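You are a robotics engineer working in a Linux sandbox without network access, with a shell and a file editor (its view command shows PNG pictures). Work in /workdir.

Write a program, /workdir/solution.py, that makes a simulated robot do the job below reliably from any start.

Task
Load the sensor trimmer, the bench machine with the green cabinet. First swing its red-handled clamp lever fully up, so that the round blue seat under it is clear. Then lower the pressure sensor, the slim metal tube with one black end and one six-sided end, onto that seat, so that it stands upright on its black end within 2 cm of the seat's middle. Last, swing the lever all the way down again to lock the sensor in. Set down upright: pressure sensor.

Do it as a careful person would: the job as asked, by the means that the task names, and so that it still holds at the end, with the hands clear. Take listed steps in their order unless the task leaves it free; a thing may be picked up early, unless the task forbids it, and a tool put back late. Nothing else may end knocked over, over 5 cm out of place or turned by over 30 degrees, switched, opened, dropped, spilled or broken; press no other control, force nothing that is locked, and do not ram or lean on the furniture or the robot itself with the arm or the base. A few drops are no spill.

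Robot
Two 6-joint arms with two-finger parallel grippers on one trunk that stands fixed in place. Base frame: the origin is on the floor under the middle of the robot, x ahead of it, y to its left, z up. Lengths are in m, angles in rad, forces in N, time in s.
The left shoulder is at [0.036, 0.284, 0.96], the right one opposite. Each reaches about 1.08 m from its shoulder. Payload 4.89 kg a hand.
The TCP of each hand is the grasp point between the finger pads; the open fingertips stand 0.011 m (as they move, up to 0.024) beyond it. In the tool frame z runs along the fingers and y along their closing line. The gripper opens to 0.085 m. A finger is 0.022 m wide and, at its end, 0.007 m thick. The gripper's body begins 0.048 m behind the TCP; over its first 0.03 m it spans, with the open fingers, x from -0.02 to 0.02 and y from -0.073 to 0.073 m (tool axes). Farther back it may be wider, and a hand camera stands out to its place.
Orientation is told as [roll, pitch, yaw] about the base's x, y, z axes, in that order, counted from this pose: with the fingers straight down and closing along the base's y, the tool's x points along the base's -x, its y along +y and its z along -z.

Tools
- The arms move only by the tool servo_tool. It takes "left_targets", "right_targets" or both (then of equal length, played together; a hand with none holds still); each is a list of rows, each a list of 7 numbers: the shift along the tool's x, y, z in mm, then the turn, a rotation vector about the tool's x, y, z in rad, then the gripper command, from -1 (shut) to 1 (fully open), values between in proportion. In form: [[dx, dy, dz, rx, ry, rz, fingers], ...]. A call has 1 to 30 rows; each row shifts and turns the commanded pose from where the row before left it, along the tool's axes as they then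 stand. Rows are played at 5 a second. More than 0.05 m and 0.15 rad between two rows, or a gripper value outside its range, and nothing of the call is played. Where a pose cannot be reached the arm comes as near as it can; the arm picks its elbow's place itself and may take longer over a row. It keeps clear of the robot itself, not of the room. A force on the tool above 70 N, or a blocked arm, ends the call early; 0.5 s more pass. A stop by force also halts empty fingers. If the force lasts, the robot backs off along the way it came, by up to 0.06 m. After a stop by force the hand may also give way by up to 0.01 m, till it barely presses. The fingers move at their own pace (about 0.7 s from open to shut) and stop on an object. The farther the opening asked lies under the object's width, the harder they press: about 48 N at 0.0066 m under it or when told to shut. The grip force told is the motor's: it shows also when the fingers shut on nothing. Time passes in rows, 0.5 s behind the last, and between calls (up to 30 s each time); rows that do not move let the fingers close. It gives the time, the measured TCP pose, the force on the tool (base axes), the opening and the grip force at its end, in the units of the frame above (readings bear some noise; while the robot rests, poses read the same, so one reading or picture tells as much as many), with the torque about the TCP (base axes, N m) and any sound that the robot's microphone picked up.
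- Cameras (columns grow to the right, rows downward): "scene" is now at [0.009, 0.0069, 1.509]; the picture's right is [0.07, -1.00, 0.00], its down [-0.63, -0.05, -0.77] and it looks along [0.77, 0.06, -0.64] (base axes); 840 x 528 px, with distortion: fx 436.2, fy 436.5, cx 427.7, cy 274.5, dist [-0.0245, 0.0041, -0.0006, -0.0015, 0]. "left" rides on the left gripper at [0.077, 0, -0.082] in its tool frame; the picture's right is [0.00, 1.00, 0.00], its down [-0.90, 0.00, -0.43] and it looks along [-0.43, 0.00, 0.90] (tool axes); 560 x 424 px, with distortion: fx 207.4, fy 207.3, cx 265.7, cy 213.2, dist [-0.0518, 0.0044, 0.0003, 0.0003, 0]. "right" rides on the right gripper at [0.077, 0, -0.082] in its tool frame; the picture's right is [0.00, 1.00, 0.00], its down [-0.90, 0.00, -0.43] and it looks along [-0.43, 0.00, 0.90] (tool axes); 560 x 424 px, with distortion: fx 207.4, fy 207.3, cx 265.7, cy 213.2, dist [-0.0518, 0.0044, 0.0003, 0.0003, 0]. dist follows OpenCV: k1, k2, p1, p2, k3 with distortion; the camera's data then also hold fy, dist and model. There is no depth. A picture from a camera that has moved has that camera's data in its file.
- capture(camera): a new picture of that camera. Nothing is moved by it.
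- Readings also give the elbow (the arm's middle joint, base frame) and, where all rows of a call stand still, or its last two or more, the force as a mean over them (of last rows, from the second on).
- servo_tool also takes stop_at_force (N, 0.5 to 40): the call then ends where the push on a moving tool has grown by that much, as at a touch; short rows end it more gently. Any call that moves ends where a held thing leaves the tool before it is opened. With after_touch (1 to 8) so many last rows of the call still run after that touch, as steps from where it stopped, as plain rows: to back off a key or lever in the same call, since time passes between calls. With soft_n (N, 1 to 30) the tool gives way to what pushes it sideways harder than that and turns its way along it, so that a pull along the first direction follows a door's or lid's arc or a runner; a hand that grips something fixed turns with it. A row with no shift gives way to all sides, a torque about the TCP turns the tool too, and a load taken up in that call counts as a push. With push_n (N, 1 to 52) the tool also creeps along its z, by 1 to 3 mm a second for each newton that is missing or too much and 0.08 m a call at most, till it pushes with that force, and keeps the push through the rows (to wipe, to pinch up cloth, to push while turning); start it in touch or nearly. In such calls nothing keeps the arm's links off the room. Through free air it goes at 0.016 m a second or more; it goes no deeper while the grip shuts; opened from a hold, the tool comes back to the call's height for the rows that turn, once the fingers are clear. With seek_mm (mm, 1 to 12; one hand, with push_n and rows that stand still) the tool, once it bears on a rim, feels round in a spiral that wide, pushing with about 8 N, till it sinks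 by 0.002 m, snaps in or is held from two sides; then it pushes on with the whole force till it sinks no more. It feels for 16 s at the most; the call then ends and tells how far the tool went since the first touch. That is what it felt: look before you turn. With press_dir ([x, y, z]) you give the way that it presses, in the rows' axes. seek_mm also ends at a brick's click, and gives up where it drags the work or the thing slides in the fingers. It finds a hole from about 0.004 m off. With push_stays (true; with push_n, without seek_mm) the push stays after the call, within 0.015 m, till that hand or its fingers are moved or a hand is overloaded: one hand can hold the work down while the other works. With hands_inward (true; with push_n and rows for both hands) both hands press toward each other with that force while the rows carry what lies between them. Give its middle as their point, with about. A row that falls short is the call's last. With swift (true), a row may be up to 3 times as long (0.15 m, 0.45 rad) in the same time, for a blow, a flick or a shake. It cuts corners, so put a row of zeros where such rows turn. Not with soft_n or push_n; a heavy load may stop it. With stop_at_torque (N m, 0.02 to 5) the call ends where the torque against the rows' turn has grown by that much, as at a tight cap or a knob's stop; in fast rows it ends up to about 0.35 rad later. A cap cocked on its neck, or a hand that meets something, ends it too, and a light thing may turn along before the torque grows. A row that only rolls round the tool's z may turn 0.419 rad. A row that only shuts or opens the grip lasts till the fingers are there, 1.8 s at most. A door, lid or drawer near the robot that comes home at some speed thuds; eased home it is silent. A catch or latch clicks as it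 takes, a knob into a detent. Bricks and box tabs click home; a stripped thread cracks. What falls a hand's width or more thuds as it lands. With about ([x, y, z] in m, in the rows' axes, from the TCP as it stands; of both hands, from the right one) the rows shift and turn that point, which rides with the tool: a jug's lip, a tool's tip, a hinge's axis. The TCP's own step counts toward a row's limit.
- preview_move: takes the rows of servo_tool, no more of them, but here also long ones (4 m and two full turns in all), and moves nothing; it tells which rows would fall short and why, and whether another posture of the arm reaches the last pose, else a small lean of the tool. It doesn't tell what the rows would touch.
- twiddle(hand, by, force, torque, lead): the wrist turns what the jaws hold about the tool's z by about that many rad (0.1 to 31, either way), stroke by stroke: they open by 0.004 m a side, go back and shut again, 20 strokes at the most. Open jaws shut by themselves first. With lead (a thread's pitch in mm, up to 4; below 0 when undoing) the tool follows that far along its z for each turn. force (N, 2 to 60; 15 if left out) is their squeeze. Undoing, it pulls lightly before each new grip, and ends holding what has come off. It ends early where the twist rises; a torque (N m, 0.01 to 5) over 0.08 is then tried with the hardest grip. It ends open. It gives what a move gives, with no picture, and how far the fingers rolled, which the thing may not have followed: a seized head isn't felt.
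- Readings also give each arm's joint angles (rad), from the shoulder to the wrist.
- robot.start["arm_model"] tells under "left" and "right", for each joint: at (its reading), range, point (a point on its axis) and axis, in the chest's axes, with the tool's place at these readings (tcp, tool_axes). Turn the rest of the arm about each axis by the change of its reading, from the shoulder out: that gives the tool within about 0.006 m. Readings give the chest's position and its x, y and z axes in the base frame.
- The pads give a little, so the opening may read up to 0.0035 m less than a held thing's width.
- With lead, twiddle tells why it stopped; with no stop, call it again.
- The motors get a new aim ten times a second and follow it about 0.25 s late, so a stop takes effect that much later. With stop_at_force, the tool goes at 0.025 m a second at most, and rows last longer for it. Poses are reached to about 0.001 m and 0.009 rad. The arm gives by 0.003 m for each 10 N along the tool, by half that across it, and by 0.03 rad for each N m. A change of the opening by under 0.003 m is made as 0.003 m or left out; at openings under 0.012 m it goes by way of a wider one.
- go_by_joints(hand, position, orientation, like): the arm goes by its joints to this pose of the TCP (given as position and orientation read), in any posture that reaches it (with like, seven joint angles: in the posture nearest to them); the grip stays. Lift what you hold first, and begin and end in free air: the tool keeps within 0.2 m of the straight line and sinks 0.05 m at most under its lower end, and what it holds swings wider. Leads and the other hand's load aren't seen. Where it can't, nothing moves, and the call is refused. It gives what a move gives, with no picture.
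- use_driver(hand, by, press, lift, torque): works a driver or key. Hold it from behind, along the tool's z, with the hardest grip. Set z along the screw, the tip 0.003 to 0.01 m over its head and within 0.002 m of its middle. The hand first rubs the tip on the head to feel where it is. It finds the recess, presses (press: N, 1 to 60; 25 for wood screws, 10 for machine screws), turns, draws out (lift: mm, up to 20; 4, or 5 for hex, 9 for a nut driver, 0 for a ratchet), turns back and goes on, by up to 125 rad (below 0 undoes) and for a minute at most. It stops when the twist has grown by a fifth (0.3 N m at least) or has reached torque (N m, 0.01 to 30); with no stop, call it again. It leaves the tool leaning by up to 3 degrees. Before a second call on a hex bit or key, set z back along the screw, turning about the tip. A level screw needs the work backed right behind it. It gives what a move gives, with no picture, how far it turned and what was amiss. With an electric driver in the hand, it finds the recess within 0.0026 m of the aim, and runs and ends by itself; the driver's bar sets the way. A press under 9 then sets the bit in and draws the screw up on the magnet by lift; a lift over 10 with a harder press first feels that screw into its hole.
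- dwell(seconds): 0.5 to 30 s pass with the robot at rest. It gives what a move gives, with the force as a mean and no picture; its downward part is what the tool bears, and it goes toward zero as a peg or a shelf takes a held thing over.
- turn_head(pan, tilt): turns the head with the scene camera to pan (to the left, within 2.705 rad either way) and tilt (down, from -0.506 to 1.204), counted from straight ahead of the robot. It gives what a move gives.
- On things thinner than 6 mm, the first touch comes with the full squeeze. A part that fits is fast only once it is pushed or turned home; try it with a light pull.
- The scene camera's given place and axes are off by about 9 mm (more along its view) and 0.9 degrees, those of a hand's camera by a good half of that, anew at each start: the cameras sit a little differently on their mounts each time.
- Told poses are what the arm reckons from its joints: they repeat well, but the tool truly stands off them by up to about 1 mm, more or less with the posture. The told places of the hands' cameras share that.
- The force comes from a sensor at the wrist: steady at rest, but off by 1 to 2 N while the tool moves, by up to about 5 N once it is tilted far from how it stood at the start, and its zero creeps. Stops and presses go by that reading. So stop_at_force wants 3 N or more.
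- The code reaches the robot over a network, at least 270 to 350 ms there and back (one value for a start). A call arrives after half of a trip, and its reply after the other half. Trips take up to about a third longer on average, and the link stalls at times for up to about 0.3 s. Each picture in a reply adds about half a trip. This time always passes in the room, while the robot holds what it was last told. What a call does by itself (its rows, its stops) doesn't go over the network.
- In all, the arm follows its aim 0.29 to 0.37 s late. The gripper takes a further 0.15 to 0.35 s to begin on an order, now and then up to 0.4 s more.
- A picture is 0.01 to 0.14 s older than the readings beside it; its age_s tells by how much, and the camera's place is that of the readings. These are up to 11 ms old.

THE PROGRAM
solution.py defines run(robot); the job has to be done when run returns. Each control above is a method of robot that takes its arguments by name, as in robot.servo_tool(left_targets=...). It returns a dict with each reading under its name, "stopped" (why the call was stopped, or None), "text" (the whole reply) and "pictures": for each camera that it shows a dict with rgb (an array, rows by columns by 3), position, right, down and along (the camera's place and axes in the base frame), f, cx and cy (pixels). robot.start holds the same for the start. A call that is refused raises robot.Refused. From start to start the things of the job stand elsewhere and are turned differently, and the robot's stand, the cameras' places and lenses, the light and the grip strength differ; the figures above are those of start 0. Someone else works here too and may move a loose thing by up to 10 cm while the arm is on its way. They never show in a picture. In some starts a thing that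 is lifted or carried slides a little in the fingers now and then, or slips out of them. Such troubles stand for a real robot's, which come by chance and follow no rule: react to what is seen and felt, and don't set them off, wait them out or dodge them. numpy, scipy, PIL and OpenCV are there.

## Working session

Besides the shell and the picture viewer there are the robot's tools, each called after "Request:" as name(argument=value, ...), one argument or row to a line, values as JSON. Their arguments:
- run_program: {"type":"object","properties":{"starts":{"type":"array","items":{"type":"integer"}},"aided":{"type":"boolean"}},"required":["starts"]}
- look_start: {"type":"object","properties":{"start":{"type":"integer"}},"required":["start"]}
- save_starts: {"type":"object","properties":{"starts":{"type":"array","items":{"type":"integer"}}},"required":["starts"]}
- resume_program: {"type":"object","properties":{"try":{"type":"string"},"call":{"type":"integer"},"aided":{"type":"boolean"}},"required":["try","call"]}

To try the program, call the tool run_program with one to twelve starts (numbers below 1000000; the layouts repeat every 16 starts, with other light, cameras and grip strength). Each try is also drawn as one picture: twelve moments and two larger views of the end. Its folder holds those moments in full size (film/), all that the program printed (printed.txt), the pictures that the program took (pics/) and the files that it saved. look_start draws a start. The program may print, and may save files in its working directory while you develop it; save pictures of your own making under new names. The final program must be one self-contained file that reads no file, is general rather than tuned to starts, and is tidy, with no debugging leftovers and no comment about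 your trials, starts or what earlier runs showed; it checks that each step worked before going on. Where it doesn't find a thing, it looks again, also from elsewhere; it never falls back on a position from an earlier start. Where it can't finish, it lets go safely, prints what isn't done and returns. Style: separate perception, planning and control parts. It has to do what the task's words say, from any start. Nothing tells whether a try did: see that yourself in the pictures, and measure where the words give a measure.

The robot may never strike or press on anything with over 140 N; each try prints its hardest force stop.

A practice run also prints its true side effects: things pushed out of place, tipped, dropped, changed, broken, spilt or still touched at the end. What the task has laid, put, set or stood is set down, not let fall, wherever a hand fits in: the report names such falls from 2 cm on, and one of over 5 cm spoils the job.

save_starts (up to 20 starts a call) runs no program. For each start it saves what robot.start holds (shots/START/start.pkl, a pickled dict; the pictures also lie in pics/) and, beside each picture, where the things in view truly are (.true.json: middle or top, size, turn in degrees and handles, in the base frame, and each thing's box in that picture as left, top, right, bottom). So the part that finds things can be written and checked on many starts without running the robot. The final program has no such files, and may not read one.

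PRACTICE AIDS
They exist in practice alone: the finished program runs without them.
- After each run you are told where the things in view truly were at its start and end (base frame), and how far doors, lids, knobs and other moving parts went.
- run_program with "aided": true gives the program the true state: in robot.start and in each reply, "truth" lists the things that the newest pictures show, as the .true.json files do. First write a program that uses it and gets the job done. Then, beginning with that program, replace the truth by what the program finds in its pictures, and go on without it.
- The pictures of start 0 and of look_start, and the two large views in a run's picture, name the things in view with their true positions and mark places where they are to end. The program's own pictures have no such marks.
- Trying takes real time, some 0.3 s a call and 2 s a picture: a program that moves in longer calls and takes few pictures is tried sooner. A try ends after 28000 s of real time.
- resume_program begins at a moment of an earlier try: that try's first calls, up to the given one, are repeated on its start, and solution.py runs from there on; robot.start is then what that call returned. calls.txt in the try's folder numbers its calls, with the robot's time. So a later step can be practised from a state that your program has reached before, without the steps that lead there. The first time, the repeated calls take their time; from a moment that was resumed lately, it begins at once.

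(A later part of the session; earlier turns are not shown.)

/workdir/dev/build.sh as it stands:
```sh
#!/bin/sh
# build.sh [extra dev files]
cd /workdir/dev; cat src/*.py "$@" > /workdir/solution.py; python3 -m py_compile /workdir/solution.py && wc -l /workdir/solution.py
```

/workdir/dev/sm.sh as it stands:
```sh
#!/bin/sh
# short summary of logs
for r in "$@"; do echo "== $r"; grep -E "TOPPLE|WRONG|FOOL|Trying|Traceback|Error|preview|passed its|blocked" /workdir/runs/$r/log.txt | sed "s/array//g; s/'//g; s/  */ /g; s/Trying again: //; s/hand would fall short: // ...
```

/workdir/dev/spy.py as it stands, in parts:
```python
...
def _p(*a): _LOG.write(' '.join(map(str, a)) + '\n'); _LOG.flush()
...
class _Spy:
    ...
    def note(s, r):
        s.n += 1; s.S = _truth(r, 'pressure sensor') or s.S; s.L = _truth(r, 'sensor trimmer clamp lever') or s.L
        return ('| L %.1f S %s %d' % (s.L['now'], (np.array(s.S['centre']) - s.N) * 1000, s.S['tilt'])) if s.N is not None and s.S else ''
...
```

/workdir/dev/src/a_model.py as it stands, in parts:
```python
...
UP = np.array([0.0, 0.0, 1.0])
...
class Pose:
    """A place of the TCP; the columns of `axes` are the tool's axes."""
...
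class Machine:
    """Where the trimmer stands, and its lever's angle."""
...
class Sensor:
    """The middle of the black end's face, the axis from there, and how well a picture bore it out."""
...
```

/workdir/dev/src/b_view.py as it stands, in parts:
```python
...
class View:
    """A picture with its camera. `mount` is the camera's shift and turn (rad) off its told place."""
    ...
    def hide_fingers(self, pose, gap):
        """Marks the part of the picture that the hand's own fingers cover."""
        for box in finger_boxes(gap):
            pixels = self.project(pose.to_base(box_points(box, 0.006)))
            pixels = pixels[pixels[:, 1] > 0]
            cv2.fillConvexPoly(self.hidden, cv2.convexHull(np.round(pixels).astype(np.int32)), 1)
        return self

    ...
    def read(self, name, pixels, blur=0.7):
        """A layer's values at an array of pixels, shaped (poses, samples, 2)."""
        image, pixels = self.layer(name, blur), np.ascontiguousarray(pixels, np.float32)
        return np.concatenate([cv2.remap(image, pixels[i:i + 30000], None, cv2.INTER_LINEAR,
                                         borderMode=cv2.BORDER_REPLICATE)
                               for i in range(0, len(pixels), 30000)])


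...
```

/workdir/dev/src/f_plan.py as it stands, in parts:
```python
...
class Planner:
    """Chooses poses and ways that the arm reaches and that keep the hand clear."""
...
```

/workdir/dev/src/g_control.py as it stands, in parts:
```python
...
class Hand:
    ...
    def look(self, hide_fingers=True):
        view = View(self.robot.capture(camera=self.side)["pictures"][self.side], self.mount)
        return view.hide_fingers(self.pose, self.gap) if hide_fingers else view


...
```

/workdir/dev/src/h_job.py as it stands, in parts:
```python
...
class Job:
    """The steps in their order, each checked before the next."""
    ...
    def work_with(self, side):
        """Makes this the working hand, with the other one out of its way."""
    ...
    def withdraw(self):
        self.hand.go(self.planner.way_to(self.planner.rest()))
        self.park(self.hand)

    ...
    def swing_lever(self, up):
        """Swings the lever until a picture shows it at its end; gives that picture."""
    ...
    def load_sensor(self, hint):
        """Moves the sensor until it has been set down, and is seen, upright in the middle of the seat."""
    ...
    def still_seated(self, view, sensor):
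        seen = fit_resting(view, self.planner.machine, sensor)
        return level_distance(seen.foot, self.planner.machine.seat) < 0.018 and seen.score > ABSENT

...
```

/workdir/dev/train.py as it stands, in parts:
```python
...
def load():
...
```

```bash
cd /workdir/dev; cat > resume.py <<'E'
def meddle(spy):
    R = _pk.load(open('/workdir/runs/024_start57/rec.pkl', 'rb')); spy.N = np.array([.84, .066, .85])
    def do(self):
        H = self.hands['left']; H.mount = R['mount']; H.opening = H.gap
        V = [View(d['pic'], R['mount']).hide_fingers(Pose(*d['tool']), d['gap']) for d in R['D'][:7]]
        self.planner = Planner(H, Machine(R['seat'], R['yaw'], 88.), V); self.work_with('left')
        s = self.load_sensor(Sensor(np.array([0.741, -0.024, 0.83]), UP))
        _p('SEATED', self.still_seated(self.swing_lever(up=False), s)); self.withdraw()
    Job.do = do
E
python3 - <<'E'
import pickle,base64,zlib,numpy as np,cv2
R=pickle.load(open('/workdir/runs/024_start57/rec.pkl','rb'))
s=open('/workdir/dev/resume.py').read()
s=s.replace("R = _pk.load(open('/workdir/runs/024_start57/rec.pkl', 'rb'))","R = dict(mount=np.array(%r), seat=np.array(%r), yaw=%r, D=[])"%(R['mount'].tolist(),R['seat'].tolist(),float(R['yaw'])))
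s=s.replace("self.work_with('left')","self.work_with('left'); V.append(H.look())")
open('/workdir/dev/resume.py','w').write(s)
E
sed -i "s/s.S = _truth(r, 'pressure sensor') or s.S; s.L = _truth(r, 'sensor trimmer clamp lever') or s.L/s.S = _truth(r, 'pressure sensor') or s.S; s.L = _truth(r, 'sensor trimmer clamp lever') or s.L or dict(now=-99)/" spy.py; ./build.sh spy.py resume.py
```

```text
1661 /workdir/solution.py
```

Request:
resume_program(
  try="024_start57",
  call=175,
  aided=true,
)

```text
start 57: the program ran to its end; ended at 455 s after 88 calls; force stops 0; side effects: none; picture: runs/026_start57/film.png
truly, at the start (base frame, m): sensor trimmer clamp lever middle [0.816, 0.066, 0.947], turned to -0.0 degrees (shut 0.0, open 88.0); pressure sensor middle [0.538, 0.193, 0.853], turned 63.0 degrees; sensor trimmer nest top [0.84, 0.066, 0.85], turned 0.0 degrees
truly, at the end (base frame, m): sensor trimmer clamp lever middle [0.816, 0.066, 0.948], turned to 0.2 degrees (shut 0.0, open 88.0); pressure sensor middle [0.837, 0.065, 0.883], turned 67.0 degrees; sensor trimmer nest top [0.84, 0.066, 0.85], turned 0.0 degrees; motor capacitor middle [0.622, 0.48, 0.86], turned -90.0 degrees; motor capacitor middle [0.622, 0.55, 0.86], turned -90.0 degrees; capacitor meter discharge button middle [0.73, 0.41, 0.849], slid to -0.0 (shut 0.0, open 0.005); capacitor meter start button middle [0.73, 0.345, 0.849], slid to -0.0 (shut 0.0, open 0.005)
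truly, parts that move: sensor trimmer clamp lever turns from 0 (shut) to 88 (open) degrees: -0 at the start, -0 to 88 on the way, 0.2 at the end; sensor trimmer start button slides from 0 (shut) to 5 (open) mm: -0 at the start, -0 to -0 on the way, -0 at the end; sensor trimmer trim switch turns from 0 (shut) to 90 (open) degrees: 0 at the start, 0 to 0 on the way, 0 at the end; sensor trimmer power switch turns from 0 (shut) to 90 (open) degrees: -0 at the start, -0 to -0 on the way, -0 at the end; capacitor meter start button slides from 0 (shut) to 5 (open) mm: -0 at the start, -0 to -0 on the way, -0 at the end; capacitor meter discharge button slides from 0 (shut) to 5 (open) mm: -0 at the start, -0 to -0 on the way, -0 at the end; capacitor meter power switch turns from 0 (shut) to 90 (open) degrees: -0 at the start, -0 to -0 on the way, -0 at the end; electrical bench sensors drawer slides from 0 (shut) to 363 (open) mm: 0 at the start, 0 to 0 on the way, 0 at the end
Done: the sensor stands on the seat and the lever is down.
```

```bash
cd /workdir/dev; ./build.sh; cp ../solution.py old/solution_v3.py; ./sm.sh 026_start57; grep -c . ../runs/026_start57/log.txt; grep -m3 "go " ../runs/026_start57/log.txt | cut -c1-110
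```

```text
1591 /workdir/solution.py
== 026_start57
2 preview left row 1 (row 1: joint 3 at its end (1 is at the shoulder); short by 0.025 m and 0.0 rad; another 
3 preview left row 1 (row 1: joint 3 at its end (1 is at the shoulder); short by 0.025 m and 0.0 rad; another 
4 preview left row 1 (row 1: joint 3 at its end (1 is at the shoulder); short by 0.025 m and 0.0 rad; another 
the sensor is not in the fingers.
109
6 297s find_sensor/inspect/go 25 [700.  -23.7 988.6] F [ 0.3  0.8 -0.9] gap 84.8   | L 88.0 S [-99. -90.   4.]
9 303s find_sensor/inspect/go 9 [711.1 -51.7 977.9] F [-0.1  2.2  0.5] gap 84.8   | L 88.0 S [-99. -90.   4.] 
13 312s take/go 20 [707.7  47.6 938.8] F [ 0.6 -2.9  0. ] gap 49.9   | L 88.0 S [-99. -90.   4.] 90
```

```bash
cd /workdir/dev; ./build.sh spy.py
```

```text
1652 /workdir/solution.py
```

Request:
run_program(
  starts=[57,60,61,62,63,64,65,66,67,68,69,70],
  aided=true,
)

```text
start 57: the program ran to its end; ended at 276 s after 165 calls; force stops 0; side effects: none; picture: runs/027_start57/film.png
truly, at the start (base frame, m): sensor trimmer clamp lever middle [0.816, 0.066, 0.947], turned to -0.0 degrees (shut 0.0, open 88.0); pressure sensor middle [0.538, 0.193, 0.853], turned 63.0 degrees; sensor trimmer nest top [0.84, 0.066, 0.85], turned 0.0 degrees
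truly, at the end (base frame, m): sensor trimmer clamp lever middle [0.816, 0.066, 0.947], turned to 0.0 degrees (shut 0.0, open 88.0); pressure sensor middle [0.842, 0.066, 0.883], turned 67.0 degrees; sensor trimmer nest top [0.84, 0.066, 0.85], turned 0.0 degrees; motor capacitor middle [0.622, 0.48, 0.86], turned -90.0 degrees; motor capacitor middle [0.622, 0.55, 0.86], turned -90.0 degrees; capacitor meter discharge button middle [0.73, 0.41, 0.849], slid to -0.0 (shut 0.0, open 0.005); capacitor meter start button middle [0.73, 0.345, 0.849], slid to -0.0 (shut 0.0, open 0.005)
truly, parts that move: sensor trimmer clamp lever turns from 0 (shut) to 88 (open) degrees: -0 at the start, -0 to 88 on the way, 0 at the end; capacitor meter start button slides from 0 (shut) to 5 (open) mm: -0 at the start, -0 to -0 on the way, -0 at the end; capacitor meter discharge button slides from 0 (shut) to 5 (open) mm: -0 at the start, -0 to -0 on the way, -0 at the end; sensor trimmer start button slides from 0 (shut) to 5 (open) mm: -0 at the start, -0 to -0 on the way, -0 at the end; sensor trimmer trim switch turns from 0 (shut) to 90 (open) degrees: 0 at the start, 0 to 0 on the way, 0 at the end; sensor trimmer power switch turns from 0 (shut) to 90 (open) degrees: -0 at the start, -0 to -0 on the way, -0 at the end; capacitor meter power switch turns from 0 (shut) to 90 (open) degrees: -0 at the start, -0 to -0 on the way, -0 at the end
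Done: the sensor stands on the seat and the lever is down.

start 60: the program ran to its end; ended at 216 s after 117 calls; force stops 0; side effects: none; picture: runs/027_start60/film.png
truly, at the start (base frame, m): sensor trimmer clamp lever middle [0.816, 0.066, 0.947], turned to -0.0 degrees (shut 0.0, open 88.0); pressure sensor middle [0.536, -0.008, 0.853], turned 163.0 degrees; sensor trimmer nest top [0.84, 0.066, 0.85], turned 0.0 degrees
truly, at the end (base frame, m): sensor trimmer clamp lever middle [0.816, 0.066, 0.948], turned to 0.2 degrees (shut 0.0, open 88.0); pressure sensor middle [0.841, 0.065, 0.883], turned 160.0 degrees; sensor trimmer nest top [0.84, 0.066, 0.85], turned 0.0 degrees; motor capacitor middle [0.59, 0.539, 0.86], turned -90.0 degrees; motor capacitor middle [0.59, 0.609, 0.86], turned -90.0 degrees; capacitor meter discharge button middle [0.73, 0.41, 0.849], slid to -0.0 (shut 0.0, open 0.005); capacitor meter start button middle [0.73, 0.345, 0.849], slid to -0.0 (shut 0.0, open 0.005)
truly, parts that move: sensor trimmer clamp lever turns from 0 (shut) to 88 (open) degrees: -0 at the start, -0 to 88 on the way, 0.2 at the end; capacitor meter start button slides from 0 (shut) to 5 (open) mm: -0 at the start, -0 to -0 on the way, -0 at the end; capacitor meter discharge button slides from 0 (shut) to 5 (open) mm: -0 at the start, -0 to -0 on the way, -0 at the end; sensor trimmer start button slides from 0 (shut) to 5 (open) mm: -0 at the start, -0 to -0 on the way, -0 at the end; sensor trimmer trim switch turns from 0 (shut) to 90 (open) degrees: 0 at the start, 0 to 0 on the way, 0 at the end; sensor trimmer power switch turns from 0 (shut) to 90 (open) degrees: -0 at the start, -0 to -0 on the way, -0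 at the end; capacitor meter power switch turns from 0 (shut) to 90 (open) degrees: -0 at the start, -0 to -0 on the way, -0 at the end
Done: the sensor stands on the seat and the lever is down.

start 61: the program ran to its end; ended at 199 s after 105 calls; force stops 0; side effects: none; picture: runs/027_start61/film.png
truly, at the start (base frame, m): sensor trimmer clamp lever middle [0.866, -0.034, 0.947], turned to -0.0 degrees (shut 0.0, open 88.0); pressure sensor middle [0.615, -0.095, 0.853], turned 0.0 degrees; sensor trimmer nest top [0.89, -0.034, 0.85], turned 0.0 degrees
truly, at the end (base frame, m): sensor trimmer clamp lever middle [0.866, -0.034, 0.948], turned to 0.2 degrees (shut 0.0, open 88.0); pressure sensor middle [0.891, -0.034, 0.883], turned 0.0 degrees; sensor trimmer nest top [0.89, -0.034, 0.85], turned 0.0 degrees
truly, parts that move: sensor trimmer clamp lever turns from 0 (shut) to 88 (open) degrees: -0 at the start, -0 to 88 on the way, 0.2 at the end; capacitor meter start button slides from 0 (shut) to 5 (open) mm: -0 at the start, -0 to -0 on the way, -0 at the end; capacitor meter discharge button slides from 0 (shut) to 5 (open) mm: -0 at the start, -0 to -0 on the way, -0 at the end; sensor trimmer start button slides from 0 (shut) to 5 (open) mm: -0 at the start, -0 to -0 on the way, -0 at the end; sensor trimmer trim switch turns from 0 (shut) to 90 (open) degrees: 0 at the start, 0 to 0 on the way, 0 at the end; sensor trimmer power switch turns from 0 (shut) to 90 (open) degrees: -0 at the start, -0 to -0 on the way, -0 at the end; capacitor meter power switch turns from 0 (shut) to 90 (open) degrees: -0 at the start, -0 to -0 on the way, -0 at the end
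Done: the sensor stands on the seat and the lever is down.

start 62: the program ran to its end; ended at 304 s after 162 calls; force stops 0; side effects: none; picture: runs/027_start62/film.png
truly, at the start (base frame, m): sensor trimmer clamp lever middle [0.816, 0.016, 0.947], turned to -0.0 degrees (shut 0.0, open 88.0); pressure sensor middle [0.64, -0.113, 0.853], turned -22.0 degrees; sensor trimmer nest top [0.84, 0.016, 0.85], turned 0.0 degrees
truly, at the end (base frame, m): sensor trimmer clamp lever middle [0.816, 0.016, 0.947], turned to 0.0 degrees (shut 0.0, open 88.0); pressure sensor middle [0.838, 0.015, 0.883], turned -158.0 degrees; sensor trimmer nest top [0.84, 0.016, 0.85], turned 0.0 degrees; tray for passed parts middle [0.69, -0.52, 0.845], turned -90.0 degrees
truly, parts that move: sensor trimmer clamp lever turns from 0 (shut) to 88 (open) degrees: -0 at the start, -0 to 88 on the way, 0 at the end; capacitor meter start button slides from 0 (shut) to 5 (open) mm: -0 at the start, -0 to -0 on the way, -0 at the end; capacitor meter discharge button slides from 0 (shut) to 5 (open) mm: -0 at the start, -0 to -0 on the way, -0 at the end; sensor trimmer start button slides from 0 (shut) to 5 (open) mm: -0 at the start, -0 to -0 on the way, -0 at the end; sensor trimmer trim switch turns from 0 (shut) to 90 (open) degrees: 0 at the start, 0 to 0 on the way, 0 at the end; sensor trimmer power switch turns from 0 (shut) to 90 (open) degrees: -0 at the start, -0 to -0 on the way, -0 at the end; capacitor meter power switch turns from 0 (shut) to 90 (open) degrees: -0 at the start, -0 to -0 on the way, -0 at the end; electrical bench sensors drawer slides from 0 (shut) to 363 (open) mm: 0 at the start, 0 to 0 on the way, 0 at the end
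Done: the sensor stands on the seat and the lever is down.

start 63: the program ran to its end; ended at 211 s after 113 calls; force stops 0; side effects: none; picture: runs/027_start63/film.png
truly, at the start (base frame, m): sensor trimmer clamp lever middle [0.866, 0.066, 0.947], turned to -0.0 degrees (shut 0.0, open 88.0); pressure sensor middle [0.704, 0.067, 0.853], turned 109.0 degrees; sensor trimmer nest top [0.89, 0.066, 0.85], turned 0.0 degrees
truly, at the end (base frame, m): sensor trimmer clamp lever middle [0.866, 0.066, 0.947], turned to 0.0 degrees (shut 0.0, open 88.0); pressure sensor middle [0.891, 0.067, 0.883], turned 111.0 degrees; sensor trimmer nest top [0.89, 0.066, 0.85], turned 0.0 degrees; motor capacitor middle [0.64, 0.405, 0.86], turned -90.0 degrees; motor capacitor middle [0.64, 0.335, 0.86], turned -90.0 degrees
truly, parts that move: sensor trimmer clamp lever turns from 0 (shut) to 88 (open) degrees: -0 at the start, -0 to 88 on the way, 0 at the end; capacitor meter start button slides from 0 (shut) to 5 (open) mm: -0 at the start, -0 to -0 on the way, -0 at the end; capacitor meter discharge button slides from 0 (shut) to 5 (open) mm: -0 at the start, -0 to -0 on the way, -0 at the end; sensor trimmer start button slides from 0 (shut) to 5 (open) mm: -0 at the start, -0 to -0 on the way, -0 at the end; sensor trimmer trim switch turns from 0 (shut) to 90 (open) degrees: 0 at the start, 0 to 0 on the way, 0 at the end; sensor trimmer power switch turns from 0 (shut) to 90 (open) degrees: -0 at the start, -0 to -0 on the way, -0 at the end; capacitor meter power switch turns from 0 (shut) to 90 (open) degrees: -0 at the start, -0 to -0 on the way, -0 at the end
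Done: the sensor stands on the seat and the lever is down.

start 64: the program ran to its end; ended at 206 s after 114 calls; force stops 0; side effects: none; picture: runs/027_start64/film.png
truly, at the start (base frame, m): sensor trimmer clamp lever middle [0.816, -0.034, 0.947], turned to -0.0 degrees (shut 0.0, open 88.0); pressure sensor middle [0.583, 0.172, 0.853], turned -113.0 degrees; sensor trimmer nest top [0.84, -0.034, 0.85], turned 0.0 degrees
truly, at the end (base frame, m): sensor trimmer clamp lever middle [0.816, -0.034, 0.947], turned to 0.0 degrees (shut 0.0, open 88.0); pressure sensor middle [0.84, -0.035, 0.883], turned -112.0 degrees; sensor trimmer nest top [0.84, -0.034, 0.85], turned 0.0 degrees; tray for passed parts middle [0.69, -0.57, 0.845], turned -90.0 degrees; motor capacitor middle [0.552, 0.45, 0.86], turned -90.0 degrees
truly, parts that move: sensor trimmer clamp lever turns from 0 (shut) to 88 (open) degrees: -0 at the start, -0 to 88 on the way, 0 at the end; capacitor meter start button slides from 0 (shut) to 5 (open) mm: -0 at the start, -0 to -0 on the way, -0 at the end; capacitor meter discharge button slides from 0 (shut) to 5 (open) mm: -0 at the start, -0 to -0 on the way, -0 at the end; sensor trimmer start button slides from 0 (shut) to 5 (open) mm: -0 at the start, -0 to -0 on the way, -0 at the end; sensor trimmer trim switch turns from 0 (shut) to 90 (open) degrees: 0 at the start, 0 to 0 on the way, 0 at the end; sensor trimmer power switch turns from 0 (shut) to 90 (open) degrees: -0 at the start, -0 to -0 on the way, -0 at the end; capacitor meter power switch turns from 0 (shut) to 90 (open) degrees: -0 at the start, -0 to -0 on the way, -0 at the end; electrical bench capacitors drawer slides from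 0 (shut) to 363 (open) mm: 0 at the start, 0 to 0 on the way, 0 at the end
Done: the sensor stands on the seat and the lever is down.

start 65: the program ran to its end; ended at 261 s after 144 calls; force stops 0; side effects: none; picture: runs/027_start65/film.png
truly, at the start (base frame, m): sensor trimmer clamp lever middle [0.866, 0.016, 0.947], turned to -0.0 degrees (shut 0.0, open 88.0); pressure sensor middle [0.645, -0.185, 0.853], turned 103.0 degrees; sensor trimmer nest top [0.89, 0.016, 0.85], turned 0.0 degrees
truly, at the end (base frame, m): sensor trimmer clamp lever middle [0.866, 0.016, 0.947], turned to 0.0 degrees (shut 0.0, open 88.0); pressure sensor middle [0.889, 0.014, 0.883], turned 113.0 degrees; sensor trimmer nest top [0.89, 0.016, 0.85], turned 0.0 degrees; tray for passed parts middle [0.74, -0.52, 0.845], turned -90.0 degrees
truly, parts that move: sensor trimmer clamp lever turns from 0 (shut) to 88 (open) degrees: -0 at the start, -0 to 88 on the way, 0 at the end; capacitor meter start button slides from 0 (shut) to 5 (open) mm: -0 at the start, -0 to -0 on the way, -0 at the end; capacitor meter discharge button slides from 0 (shut) to 5 (open) mm: -0 at the start, -0 to -0 on the way, -0 at the end; sensor trimmer start button slides from 0 (shut) to 5 (open) mm: -0 at the start, -0 to -0 on the way, -0 at the end; sensor trimmer trim switch turns from 0 (shut) to 90 (open) degrees: 0 at the start, 0 to 0 on the way, 0 at the end; sensor trimmer power switch turns from 0 (shut) to 90 (open) degrees: -0 at the start, -0 to -0 on the way, -0 at the end; capacitor meter power switch turns from 0 (shut) to 90 (open) degrees: -0 at the start, -0 to -0 on the way, -0 at the end; electrical bench sensors drawer slides from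 0 (shut) to 363 (open) mm: 0 at the start, 0 to 0 on the way, 0 at the end
Done: the sensor stands on the seat and the lever is down.

start 66: the program ran to its end; ended at 200 s after 107 calls; force stops 0; side effects: none; picture: runs/027_start66/film.png
truly, at the start (base frame, m): sensor trimmer clamp lever middle [0.816, 0.016, 0.947], turned to -0.0 degrees (shut 0.0, open 88.0); pressure sensor middle [0.593, 0.049, 0.853], turned -20.0 degrees; sensor trimmer nest top [0.84, 0.016, 0.85], turned 0.0 degrees
truly, at the end (base frame, m): sensor trimmer clamp lever middle [0.816, 0.016, 0.948], turned to 0.1 degrees (shut 0.0, open 88.0); pressure sensor middle [0.84, 0.016, 0.883], turned -22.0 degrees; sensor trimmer nest top [0.84, 0.016, 0.85], turned 0.0 degrees; tray for passed parts middle [0.69, -0.52, 0.845], turned -90.0 degrees; motor capacitor middle [0.549, 0.43, 0.86], turned -90.0 degrees; motor capacitor middle [0.549, 0.5, 0.86], turned -90.0 degrees
truly, parts that move: sensor trimmer clamp lever turns from 0 (shut) to 88 (open) degrees: -0 at the start, -0 to 88 on the way, 0.1 at the end; capacitor meter start button slides from 0 (shut) to 5 (open) mm: -0 at the start, -0 to -0 on the way, -0 at the end; capacitor meter discharge button slides from 0 (shut) to 5 (open) mm: -0 at the start, -0 to -0 on the way, -0 at the end; sensor trimmer start button slides from 0 (shut) to 5 (open) mm: -0 at the start, -0 to -0 on the way, -0 at the end; sensor trimmer trim switch turns from 0 (shut) to 90 (open) degrees: 0 at the start, 0 to 0 on the way, 0 at the end; sensor trimmer power switch turns from 0 (shut) to 90 (open) degrees: -0 at the start, -0 to -0 on the way, -0 at the end; capacitor meter power switch turns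 from 0 (shut) to 90 (open) degrees: -0 at the start, -0 to -0 on the way, -0 at the end
Done: the sensor stands on the seat and the lever is down.

start 67: the program ran to its end; ended at 254 s after 143 calls; force stops 0; side effects: none; picture: runs/027_start67/film.png
truly, at the start (base frame, m): sensor trimmer clamp lever middle [0.866, 0.066, 0.947], turned to -0.0 degrees (shut 0.0, open 88.0); pressure sensor middle [0.611, -0.162, 0.853], turned 108.0 degrees; sensor trimmer nest top [0.89, 0.066, 0.85], turned 0.0 degrees
truly, at the end (base frame, m): sensor trimmer clamp lever middle [0.866, 0.066, 0.947], turned to 0.0 degrees (shut 0.0, open 88.0); pressure sensor middle [0.892, 0.064, 0.883], turned 92.0 degrees; sensor trimmer nest top [0.89, 0.066, 0.85], turned 0.0 degrees; motor capacitor middle [0.64, 0.454, 0.86], turned -90.0 degrees; motor capacitor middle [0.64, 0.384, 0.86], turned -90.0 degrees
truly, parts that move: sensor trimmer clamp lever turns from 0 (shut) to 88 (open) degrees: -0 at the start, -0 to 88 on the way, 0 at the end; capacitor meter start button slides from 0 (shut) to 5 (open) mm: -0 at the start, -0 to -0 on the way, -0 at the end; capacitor meter discharge button slides from 0 (shut) to 5 (open) mm: -0 at the start, -0 to -0 on the way, -0 at the end; sensor trimmer start button slides from 0 (shut) to 5 (open) mm: -0 at the start, -0 to -0 on the way, -0 at the end; sensor trimmer trim switch turns from 0 (shut) to 90 (open) degrees: 0 at the start, 0 to 0 on the way, 0 at the end; sensor trimmer power switch turns from 0 (shut) to 90 (open) degrees: -0 at the start, -0 to -0 on the way, -0 at the end; capacitor meter power switch turns from 0 (shut) to 90 (open) degrees: -0 at the start, -0 to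 -0 on the way, -0 at the end; electrical bench sensors drawer slides from 0 (shut) to 363 (open) mm: 0 at the start, 0 to 0 on the way, 0 at the end
Done: the sensor stands on the seat and the lever is down.

start 68: the program ran to its end; ended at 195 s after 106 calls; force stops 0; side effects: none; picture: runs/027_start68/film.png
truly, at the start (base frame, m): sensor trimmer clamp lever middle [0.816, 0.016, 0.947], turned to -0.0 degrees (shut 0.0, open 88.0); pressure sensor middle [0.58, 0.076, 0.853], turned -78.0 degrees; sensor trimmer nest top [0.84, 0.016, 0.85], turned 0.0 degrees
truly, at the end (base frame, m): sensor trimmer clamp lever middle [0.816, 0.016, 0.948], turned to 0.2 degrees (shut 0.0, open 88.0); pressure sensor middle [0.842, 0.016, 0.883], turned -70.0 degrees; sensor trimmer nest top [0.84, 0.016, 0.85], turned 0.0 degrees; tray for passed parts middle [0.69, -0.52, 0.845], turned -90.0 degrees
truly, parts that move: sensor trimmer clamp lever turns from 0 (shut) to 88 (open) degrees: -0 at the start, -0 to 88 on the way, 0.2 at the end; capacitor meter start button slides from 0 (shut) to 5 (open) mm: -0 at the start, -0 to -0 on the way, -0 at the end; capacitor meter discharge button slides from 0 (shut) to 5 (open) mm: -0 at the start, -0 to -0 on the way, -0 at the end; sensor trimmer start button slides from 0 (shut) to 5 (open) mm: -0 at the start, -0 to -0 on the way, -0 at the end; sensor trimmer trim switch turns from 0 (shut) to 90 (open) degrees: 0 at the start, 0 to 0 on the way, 0 at the end; sensor trimmer power switch turns from 0 (shut) to 90 (open) degrees: -0 at the start, -0 to -0 on the way, -0 at the end; capacitor meter power switch turns from 0 (shut) to 90 (open) degrees: -0 at the start, -0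 to -0 on the way, -0 at the end
Done: the sensor stands on the seat and the lever is down.

start 69: the program ran to its end; ended at 253 s after 177 calls; force stops 0; side effects: none; picture: runs/027_start69/film.png
truly, at the start (base frame, m): sensor trimmer clamp lever middle [0.816, 0.016, 0.947], turned to -0.0 degrees (shut 0.0, open 88.0); pressure sensor middle [0.568, -0.341, 0.853], turned 172.0 degrees; sensor trimmer nest top [0.84, 0.016, 0.85], turned 0.0 degrees
truly, at the end (base frame, m): sensor trimmer clamp lever middle [0.816, 0.016, 0.948], turned to 0.2 degrees (shut 0.0, open 88.0); pressure sensor middle [0.842, 0.015, 0.883], turned -118.0 degrees; sensor trimmer nest top [0.84, 0.016, 0.85], turned 0.0 degrees; tray for passed parts middle [0.69, -0.52, 0.845], turned -90.0 degrees
truly, parts that move: sensor trimmer clamp lever turns from 0 (shut) to 88 (open) degrees: -0 at the start, -0 to 88 on the way, 0.2 at the end; capacitor meter start button slides from 0 (shut) to 5 (open) mm: -0 at the start, -0 to -0 on the way, -0 at the end; capacitor meter discharge button slides from 0 (shut) to 5 (open) mm: -0 at the start, -0 to -0 on the way, -0 at the end; sensor trimmer start button slides from 0 (shut) to 5 (open) mm: -0 at the start, -0 to -0 on the way, -0 at the end; sensor trimmer trim switch turns from 0 (shut) to 90 (open) degrees: 0 at the start, 0 to 0 on the way, 0 at the end; sensor trimmer power switch turns from 0 (shut) to 90 (open) degrees: -0 at the start, -0 to -0 on the way, -0 at the end; capacitor meter power switch turns from 0 (shut) to 90 (open) degrees: -0 at the start, -0 to -0 on the way, -0 at the end; electrical bench sensors drawer slides from 0 (shut) to 363 (open) mm: 0 at the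 start, 0 to 0 on the way, 0 at the end
Done: the sensor stands on the seat and the lever is down.

start 70: the program ran to its end; ended at 255 s after 144 calls; force stops 0; side effects: none; picture: runs/027_start70/film.png
truly, at the start (base frame, m): sensor trimmer clamp lever middle [0.866, -0.034, 0.947], turned to -0.0 degrees (shut 0.0, open 88.0); pressure sensor middle [0.614, -0.282, 0.853], turned 4.0 degrees; sensor trimmer nest top [0.89, -0.034, 0.85], turned 0.0 degrees
truly, at the end (base frame, m): sensor trimmer clamp lever middle [0.866, -0.034, 0.948], turned to 0.1 degrees (shut 0.0, open 88.0); pressure sensor middle [0.892, -0.036, 0.883], turned 22.0 degrees; sensor trimmer nest top [0.89, -0.034, 0.85], turned 0.0 degrees
truly, parts that move: sensor trimmer clamp lever turns from 0 (shut) to 88 (open) degrees: -0 at the start, -0 to 88 on the way, 0.1 at the end; capacitor meter start button slides from 0 (shut) to 5 (open) mm: -0 at the start, -0 to -0 on the way, -0 at the end; capacitor meter discharge button slides from 0 (shut) to 5 (open) mm: -0 at the start, -0 to -0 on the way, -0 at the end; sensor trimmer start button slides from 0 (shut) to 5 (open) mm: -0 at the start, -0 to -0 on the way, -0 at the end; sensor trimmer trim switch turns from 0 (shut) to 90 (open) degrees: 0 at the start, 0 to 0 on the way, 0 at the end; sensor trimmer power switch turns from 0 (shut) to 90 (open) degrees: -0 at the start, -0 to -0 on the way, -0 at the end; capacitor meter power switch turns from 0 (shut) to 90 (open) degrees: -0 at the start, -0 to -0 on the way, -0 at the end; electrical bench sensors drawer slides from 0 (shut) to 363 (open) mm: 0 at the start, 0 to 0 on the way, 0 at the end
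Done: the sensor stands on the seat and the lever is down.
```

```bash
cd /workdir/dev; ./build.sh; for r in ../runs/027_*; do echo "$(basename $r) takes $(grep -c 'take/set_gap' $r/log.txt) $(grep fit_machine $r/log.txt | sed 's/.*\[//; s/\].*//; s/ //g') $(grep Trying $r/log.txt | cut -c15-50 | sort | uniq -c | tr -s ' ' | tr '\n' ' ')"; done
```

```text
1591 /workdir/solution.py
027_start57 takes 3 -0.,0.5,-0.8 
027_start60 takes 1 0.1,-0.7,-0.6 
027_start61 takes 1 -0.4,0.9,-1.1 
027_start62 takes 3 0.9,0.9,-0.8  1 the sensor is not in the fingers. 
027_start63 takes 1 1.2,0.7,1. 
027_start64 takes 1 0.4,1.5,-1.1 
027_start65 takes 2 1.1,-2.1,0. 
027_start66 takes 1 -0.4,0.2,-0.2 
027_start67 takes 2 1.1,-0.9,0.3 
027_start68 takes 1 0.7,-2.2,-1.9 
027_start69 takes 1 2.,-1.4,0.8 
027_start70 takes 2 1.6,0.2,-0.7 
```

```bash
cd /workdir && cmp solution.py dev/old/solution_v3.py && echo same && wc -l solution.py && python -c "import ast;ast.parse(open('solution.py').read())" && grep -n "truth\|open(\|np.save\|imwrite" solution.py
```

```text
same
1591 solution.py
```

Request:
run_program(
  starts=[300,301,302,303,304,305,306,307],
)

```text
start 300: the program ran to its end; ended at 214 s after 114 calls; force stops 0; side effects: none; picture: runs/028_start300/film.png
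truly, at the start (base frame, m): sensor trimmer clamp lever middle [0.816, 0.066, 0.947], turned to -0.0 degrees (shut 0.0, open 88.0); pressure sensor middle [0.536, -0.008, 0.853], turned 163.0 degrees; sensor trimmer nest top [0.84, 0.066, 0.85], turned 0.0 degrees
truly, at the end (base frame, m): sensor trimmer clamp lever middle [0.816, 0.066, 0.948], turned to 0.2 degrees (shut 0.0, open 88.0); pressure sensor middle [0.844, 0.065, 0.883], turned 162.0 degrees; sensor trimmer nest top [0.84, 0.066, 0.85], turned 0.0 degrees; motor capacitor middle [0.59, 0.539, 0.86], turned -90.0 degrees; motor capacitor middle [0.59, 0.609, 0.86], turned -90.0 degrees; capacitor meter discharge button middle [0.73, 0.41, 0.849], slid to -0.0 (shut 0.0, open 0.005); capacitor meter start button middle [0.73, 0.345, 0.849], slid to -0.0 (shut 0.0, open 0.005)
truly, parts that move: sensor trimmer clamp lever turns from 0 (shut) to 88 (open) degrees: -0 at the start, -0 to 88 on the way, 0.2 at the end; capacitor meter start button slides from 0 (shut) to 5 (open) mm: -0 at the start, -0 to -0 on the way, -0 at the end; capacitor meter discharge button slides from 0 (shut) to 5 (open) mm: -0 at the start, -0 to -0 on the way, -0 at the end; sensor trimmer start button slides from 0 (shut) to 5 (open) mm: -0 at the start, -0 to -0 on the way, -0 at the end; sensor trimmer trim switch turns from 0 (shut) to 90 (open) degrees: 0 at the start, 0 to 0 on the way, 0 at the end; sensor trimmer power switch turns from 0 (shut) to 90 (open) degrees: -0 at the start, -0 to -0 on the way, -0 at the end; capacitor meter power switch turns from 0 (shut) to 90 (open) degrees: -0 at the start, -0 to -0 on the way, -0 at the end
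Done: the sensor stands on the seat and the lever is down.

start 301: the program ran to its end; ended at 194 s after 106 calls; force stops 0; side effects: none; picture: runs/028_start301/film.png
truly, at the start (base frame, m): sensor trimmer clamp lever middle [0.866, -0.034, 0.947], turned to -0.0 degrees (shut 0.0, open 88.0); pressure sensor middle [0.615, -0.095, 0.853], turned 0.0 degrees; sensor trimmer nest top [0.89, -0.034, 0.85], turned 0.0 degrees
truly, at the end (base frame, m): sensor trimmer clamp lever middle [0.866, -0.034, 0.948], turned to 0.2 degrees (shut 0.0, open 88.0); pressure sensor middle [0.89, -0.034, 0.883], turned 0.0 degrees; sensor trimmer nest top [0.89, -0.034, 0.85], turned 0.0 degrees
truly, parts that move: sensor trimmer clamp lever turns from 0 (shut) to 88 (open) degrees: -0 at the start, -0 to 88 on the way, 0.2 at the end; capacitor meter start button slides from 0 (shut) to 5 (open) mm: -0 at the start, -0 to -0 on the way, -0 at the end; capacitor meter discharge button slides from 0 (shut) to 5 (open) mm: -0 at the start, -0 to -0 on the way, -0 at the end; sensor trimmer start button slides from 0 (shut) to 5 (open) mm: -0 at the start, -0 to -0 on the way, -0 at the end; sensor trimmer trim switch turns from 0 (shut) to 90 (open) degrees: 0 at the start, 0 to 0 on the way, 0 at the end; sensor trimmer power switch turns from 0 (shut) to 90 (open) degrees: -0 at the start, -0 to -0 on the way, -0 at the end; capacitor meter power switch turns from 0 (shut) to 90 (open) degrees: -0 at the start, -0 to -0 on the way, -0 at the end
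Done: the sensor stands on the seat and the lever is down.

start 302: the program ran to its end; ended at 201 s after 111 calls; force stops 0; side effects: none; picture: runs/028_start302/film.png
truly, at the start (base frame, m): sensor trimmer clamp lever middle [0.816, 0.016, 0.947], turned to -0.0 degrees (shut 0.0, open 88.0); pressure sensor middle [0.64, -0.113, 0.853], turned -22.0 degrees; sensor trimmer nest top [0.84, 0.016, 0.85], turned 0.0 degrees; motor capacitor middle [0.59, 0.26, 0.86], turned -90.0 degrees; motor capacitor middle [0.59, 0.33, 0.86], turned -90.0 degrees
truly, at the end (base frame, m): sensor trimmer clamp lever middle [0.816, 0.016, 0.948], turned to 0.1 degrees (shut 0.0, open 88.0); pressure sensor middle [0.843, 0.016, 0.883], turned -23.0 degrees; sensor trimmer nest top [0.84, 0.016, 0.85], turned 0.0 degrees; tray for passed parts middle [0.69, -0.52, 0.845], turned -90.0 degrees
truly, parts that move: sensor trimmer clamp lever turns from 0 (shut) to 88 (open) degrees: -0 at the start, -0 to 88 on the way, 0.1 at the end; capacitor meter start button slides from 0 (shut) to 5 (open) mm: -0 at the start, -0 to -0 on the way, -0 at the end; capacitor meter discharge button slides from 0 (shut) to 5 (open) mm: -0 at the start, -0 to -0 on the way, -0 at the end; sensor trimmer start button slides from 0 (shut) to 5 (open) mm: -0 at the start, -0 to -0 on the way, -0 at the end; sensor trimmer trim switch turns from 0 (shut) to 90 (open) degrees: 0 at the start, 0 to 0 on the way, 0 at the end; sensor trimmer power switch turns from 0 (shut) to 90 (open) degrees: -0 at the start, -0 to -0 on the way, -0 at the end; capacitor meter power switch turns from 0 (shut) to 90 (open) degrees: -0 at the start, -0 to -0 on the way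, -0 at the end; electrical bench sensors drawer slides from 0 (shut) to 363 (open) mm: 0 at the start, 0 to 0 on the way, 0 at the end
Done: the sensor stands on the seat and the lever is down.

start 303: the program ran to its end; ended at 200 s after 109 calls; force stops 0; side effects: none; picture: runs/028_start303/film.png
truly, at the start (base frame, m): sensor trimmer clamp lever middle [0.866, 0.066, 0.947], turned to -0.0 degrees (shut 0.0, open 88.0); pressure sensor middle [0.704, 0.067, 0.853], turned 109.0 degrees; sensor trimmer nest top [0.89, 0.066, 0.85], turned 0.0 degrees
truly, at the end (base frame, m): sensor trimmer clamp lever middle [0.866, 0.066, 0.947], turned to 0.0 degrees (shut 0.0, open 88.0); pressure sensor middle [0.889, 0.066, 0.883], turned 111.0 degrees; sensor trimmer nest top [0.89, 0.066, 0.85], turned 0.0 degrees; motor capacitor middle [0.64, 0.405, 0.86], turned -90.0 degrees; motor capacitor middle [0.64, 0.335, 0.86], turned -90.0 degrees
truly, parts that move: sensor trimmer clamp lever turns from 0 (shut) to 88 (open) degrees: -0 at the start, -0 to 88 on the way, 0 at the end; capacitor meter start button slides from 0 (shut) to 5 (open) mm: -0 at the start, -0 to -0 on the way, -0 at the end; capacitor meter discharge button slides from 0 (shut) to 5 (open) mm: -0 at the start, -0 to -0 on the way, -0 at the end; sensor trimmer start button slides from 0 (shut) to 5 (open) mm: -0 at the start, -0 to -0 on the way, -0 at the end; sensor trimmer trim switch turns from 0 (shut) to 90 (open) degrees: 0 at the start, 0 to 0 on the way, 0 at the end; sensor trimmer power switch turns from 0 (shut) to 90 (open) degrees: -0 at the start, -0 to -0 on the way, -0 at the end; capacitor meter power switch turns from 0 (shut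) to 90 (open) degrees: -0 at the start, -0 to -0 on the way, -0 at the end
Done: the sensor stands on the seat and the lever is down.

start 304: the program ran to its end; ended at 212 s after 112 calls; force stops 0; side effects: none; picture: runs/028_start304/film.png
truly, at the start (base frame, m): sensor trimmer clamp lever middle [0.816, -0.034, 0.947], turned to -0.0 degrees (shut 0.0, open 88.0); pressure sensor middle [0.583, 0.172, 0.853], turned -113.0 degrees; sensor trimmer nest top [0.84, -0.034, 0.85], turned 0.0 degrees
truly, at the end (base frame, m): sensor trimmer clamp lever middle [0.816, -0.034, 0.947], turned to 0.0 degrees (shut 0.0, open 88.0); pressure sensor middle [0.839, -0.035, 0.883], turned -114.0 degrees; sensor trimmer nest top [0.84, -0.034, 0.85], turned 0.0 degrees; motor capacitor middle [0.552, 0.45, 0.86], turned -90.0 degrees; tray for passed parts middle [0.69, -0.57, 0.845], turned -90.0 degrees; motor capacitor middle [0.552, 0.38, 0.86], turned -90.0 degrees
truly, parts that move: sensor trimmer clamp lever turns from 0 (shut) to 88 (open) degrees: -0 at the start, -0 to 88 on the way, 0 at the end; capacitor meter start button slides from 0 (shut) to 5 (open) mm: -0 at the start, -0 to -0 on the way, -0 at the end; capacitor meter discharge button slides from 0 (shut) to 5 (open) mm: -0 at the start, -0 to -0 on the way, -0 at the end; sensor trimmer start button slides from 0 (shut) to 5 (open) mm: -0 at the start, -0 to -0 on the way, -0 at the end; sensor trimmer trim switch turns from 0 (shut) to 90 (open) degrees: 0 at the start, 0 to 0 on the way, 0 at the end; sensor trimmer power switch turns from 0 (shut) to 90 (open) degrees: -0 at the start, -0 to -0 on the way, -0 at the end; capacitor meter power switch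 turns from 0 (shut) to 90 (open) degrees: -0 at the start, -0 to -0 on the way, -0 at the end; electrical bench capacitors drawer slides from 0 (shut) to 363 (open) mm: 0 at the start, 0 to 0 on the way, 0 at the end
Done: the sensor stands on the seat and the lever is down.

start 305: the program ran to its end; ended at 234 s after 122 calls; force stops 0; side effects: none; picture: runs/028_start305/film.png
truly, at the start (base frame, m): sensor trimmer clamp lever middle [0.866, 0.016, 0.947], turned to -0.0 degrees (shut 0.0, open 88.0); pressure sensor middle [0.645, -0.185, 0.853], turned 103.0 degrees; sensor trimmer nest top [0.89, 0.016, 0.85], turned 0.0 degrees
truly, at the end (base frame, m): sensor trimmer clamp lever middle [0.866, 0.016, 0.947], turned to 0.0 degrees (shut 0.0, open 88.0); pressure sensor middle [0.891, 0.015, 0.883], turned 113.0 degrees; sensor trimmer nest top [0.89, 0.016, 0.85], turned 0.0 degrees; tray for passed parts middle [0.74, -0.52, 0.845], turned -90.0 degrees
truly, parts that move: sensor trimmer clamp lever turns from 0 (shut) to 88 (open) degrees: -0 at the start, -0 to 88 on the way, 0 at the end; capacitor meter start button slides from 0 (shut) to 5 (open) mm: -0 at the start, -0 to -0 on the way, -0 at the end; capacitor meter discharge button slides from 0 (shut) to 5 (open) mm: -0 at the start, -0 to -0 on the way, -0 at the end; sensor trimmer start button slides from 0 (shut) to 5 (open) mm: -0 at the start, -0 to -0 on the way, -0 at the end; sensor trimmer trim switch turns from 0 (shut) to 90 (open) degrees: 0 at the start, 0 to 0 on the way, 0 at the end; sensor trimmer power switch turns from 0 (shut) to 90 (open) degrees: -0 at the start, -0 to -0 on the way, -0 at the end; capacitor meter power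 switch turns from 0 (shut) to 90 (open) degrees: -0 at the start, -0 to -0 on the way, -0 at the end; electrical bench sensors drawer slides from 0 (shut) to 363 (open) mm: 0 at the start, 0 to 0 on the way, 0 at the end
Done: the sensor stands on the seat and the lever is down.

start 306: the program ran to its end; ended at 207 s after 110 calls; force stops 0; side effects: none; picture: runs/028_start306/film.png
truly, at the start (base frame, m): sensor trimmer clamp lever middle [0.816, 0.016, 0.947], turned to -0.0 degrees (shut 0.0, open 88.0); pressure sensor middle [0.593, 0.049, 0.853], turned -20.0 degrees; sensor trimmer nest top [0.84, 0.016, 0.85], turned 0.0 degrees
truly, at the end (base frame, m): sensor trimmer clamp lever middle [0.816, 0.016, 0.947], turned to 0.0 degrees (shut 0.0, open 88.0); pressure sensor middle [0.84, 0.017, 0.883], turned -20.0 degrees; sensor trimmer nest top [0.84, 0.016, 0.85], turned 0.0 degrees; tray for passed parts middle [0.69, -0.52, 0.845], turned -90.0 degrees
truly, parts that move: sensor trimmer clamp lever turns from 0 (shut) to 88 (open) degrees: -0 at the start, -0 to 88 on the way, 0 at the end; capacitor meter start button slides from 0 (shut) to 5 (open) mm: -0 at the start, -0 to -0 on the way, -0 at the end; capacitor meter discharge button slides from 0 (shut) to 5 (open) mm: -0 at the start, -0 to -0 on the way, -0 at the end; sensor trimmer start button slides from 0 (shut) to 5 (open) mm: -0 at the start, -0 to -0 on the way, -0 at the end; sensor trimmer trim switch turns from 0 (shut) to 90 (open) degrees: 0 at the start, 0 to 0 on the way, 0 at the end; sensor trimmer power switch turns from 0 (shut) to 90 (open) degrees: 0 at the start, 0 to 0 on the way, 0 at the end; capacitor meter power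 switch turns from 0 (shut) to 90 (open) degrees: -0 at the start, -0 to -0 on the way, -0 at the end
Done: the sensor stands on the seat and the lever is down.

start 307: the program ran to its end; ended at 223 s after 118 calls; force stops 0; side effects: none; picture: runs/028_start307/film.png
truly, at the start (base frame, m): sensor trimmer clamp lever middle [0.866, 0.066, 0.947], turned to -0.0 degrees (shut 0.0, open 88.0); pressure sensor middle [0.611, -0.162, 0.853], turned 108.0 degrees; sensor trimmer nest top [0.89, 0.066, 0.85], turned 0.0 degrees
truly, at the end (base frame, m): sensor trimmer clamp lever middle [0.866, 0.066, 0.948], turned to 0.2 degrees (shut 0.0, open 88.0); pressure sensor middle [0.889, 0.065, 0.883], turned 111.0 degrees; sensor trimmer nest top [0.89, 0.066, 0.85], turned 0.0 degrees; motor capacitor middle [0.64, 0.454, 0.86], turned -90.0 degrees; motor capacitor middle [0.64, 0.384, 0.86], turned -90.0 degrees
truly, parts that move: sensor trimmer clamp lever turns from 0 (shut) to 88 (open) degrees: -0 at the start, -0 to 88 on the way, 0.2 at the end; capacitor meter start button slides from 0 (shut) to 5 (open) mm: -0 at the start, -0 to -0 on the way, -0 at the end; capacitor meter discharge button slides from 0 (shut) to 5 (open) mm: -0 at the start, -0 to -0 on the way, -0 at the end; sensor trimmer start button slides from 0 (shut) to 5 (open) mm: -0 at the start, -0 to -0 on the way, -0 at the end; sensor trimmer trim switch turns from 0 (shut) to 90 (open) degrees: 0 at the start, 0 to 0 on the way, 0 at the end; sensor trimmer power switch turns from 0 (shut) to 90 (open) degrees: -0 at the start, -0 to -0 on the way, -0 at the end; capacitor meter power switch turns from 0 (shut) to 90 (open) degrees: -0 at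 the start, -0 to -0 on the way, -0 at the end; electrical bench sensors drawer slides from 0 (shut) to 363 (open) mm: 0 at the start, 0 to 0 on the way, 0 at the end
Done: the sensor stands on the seat and the lever is down.
```

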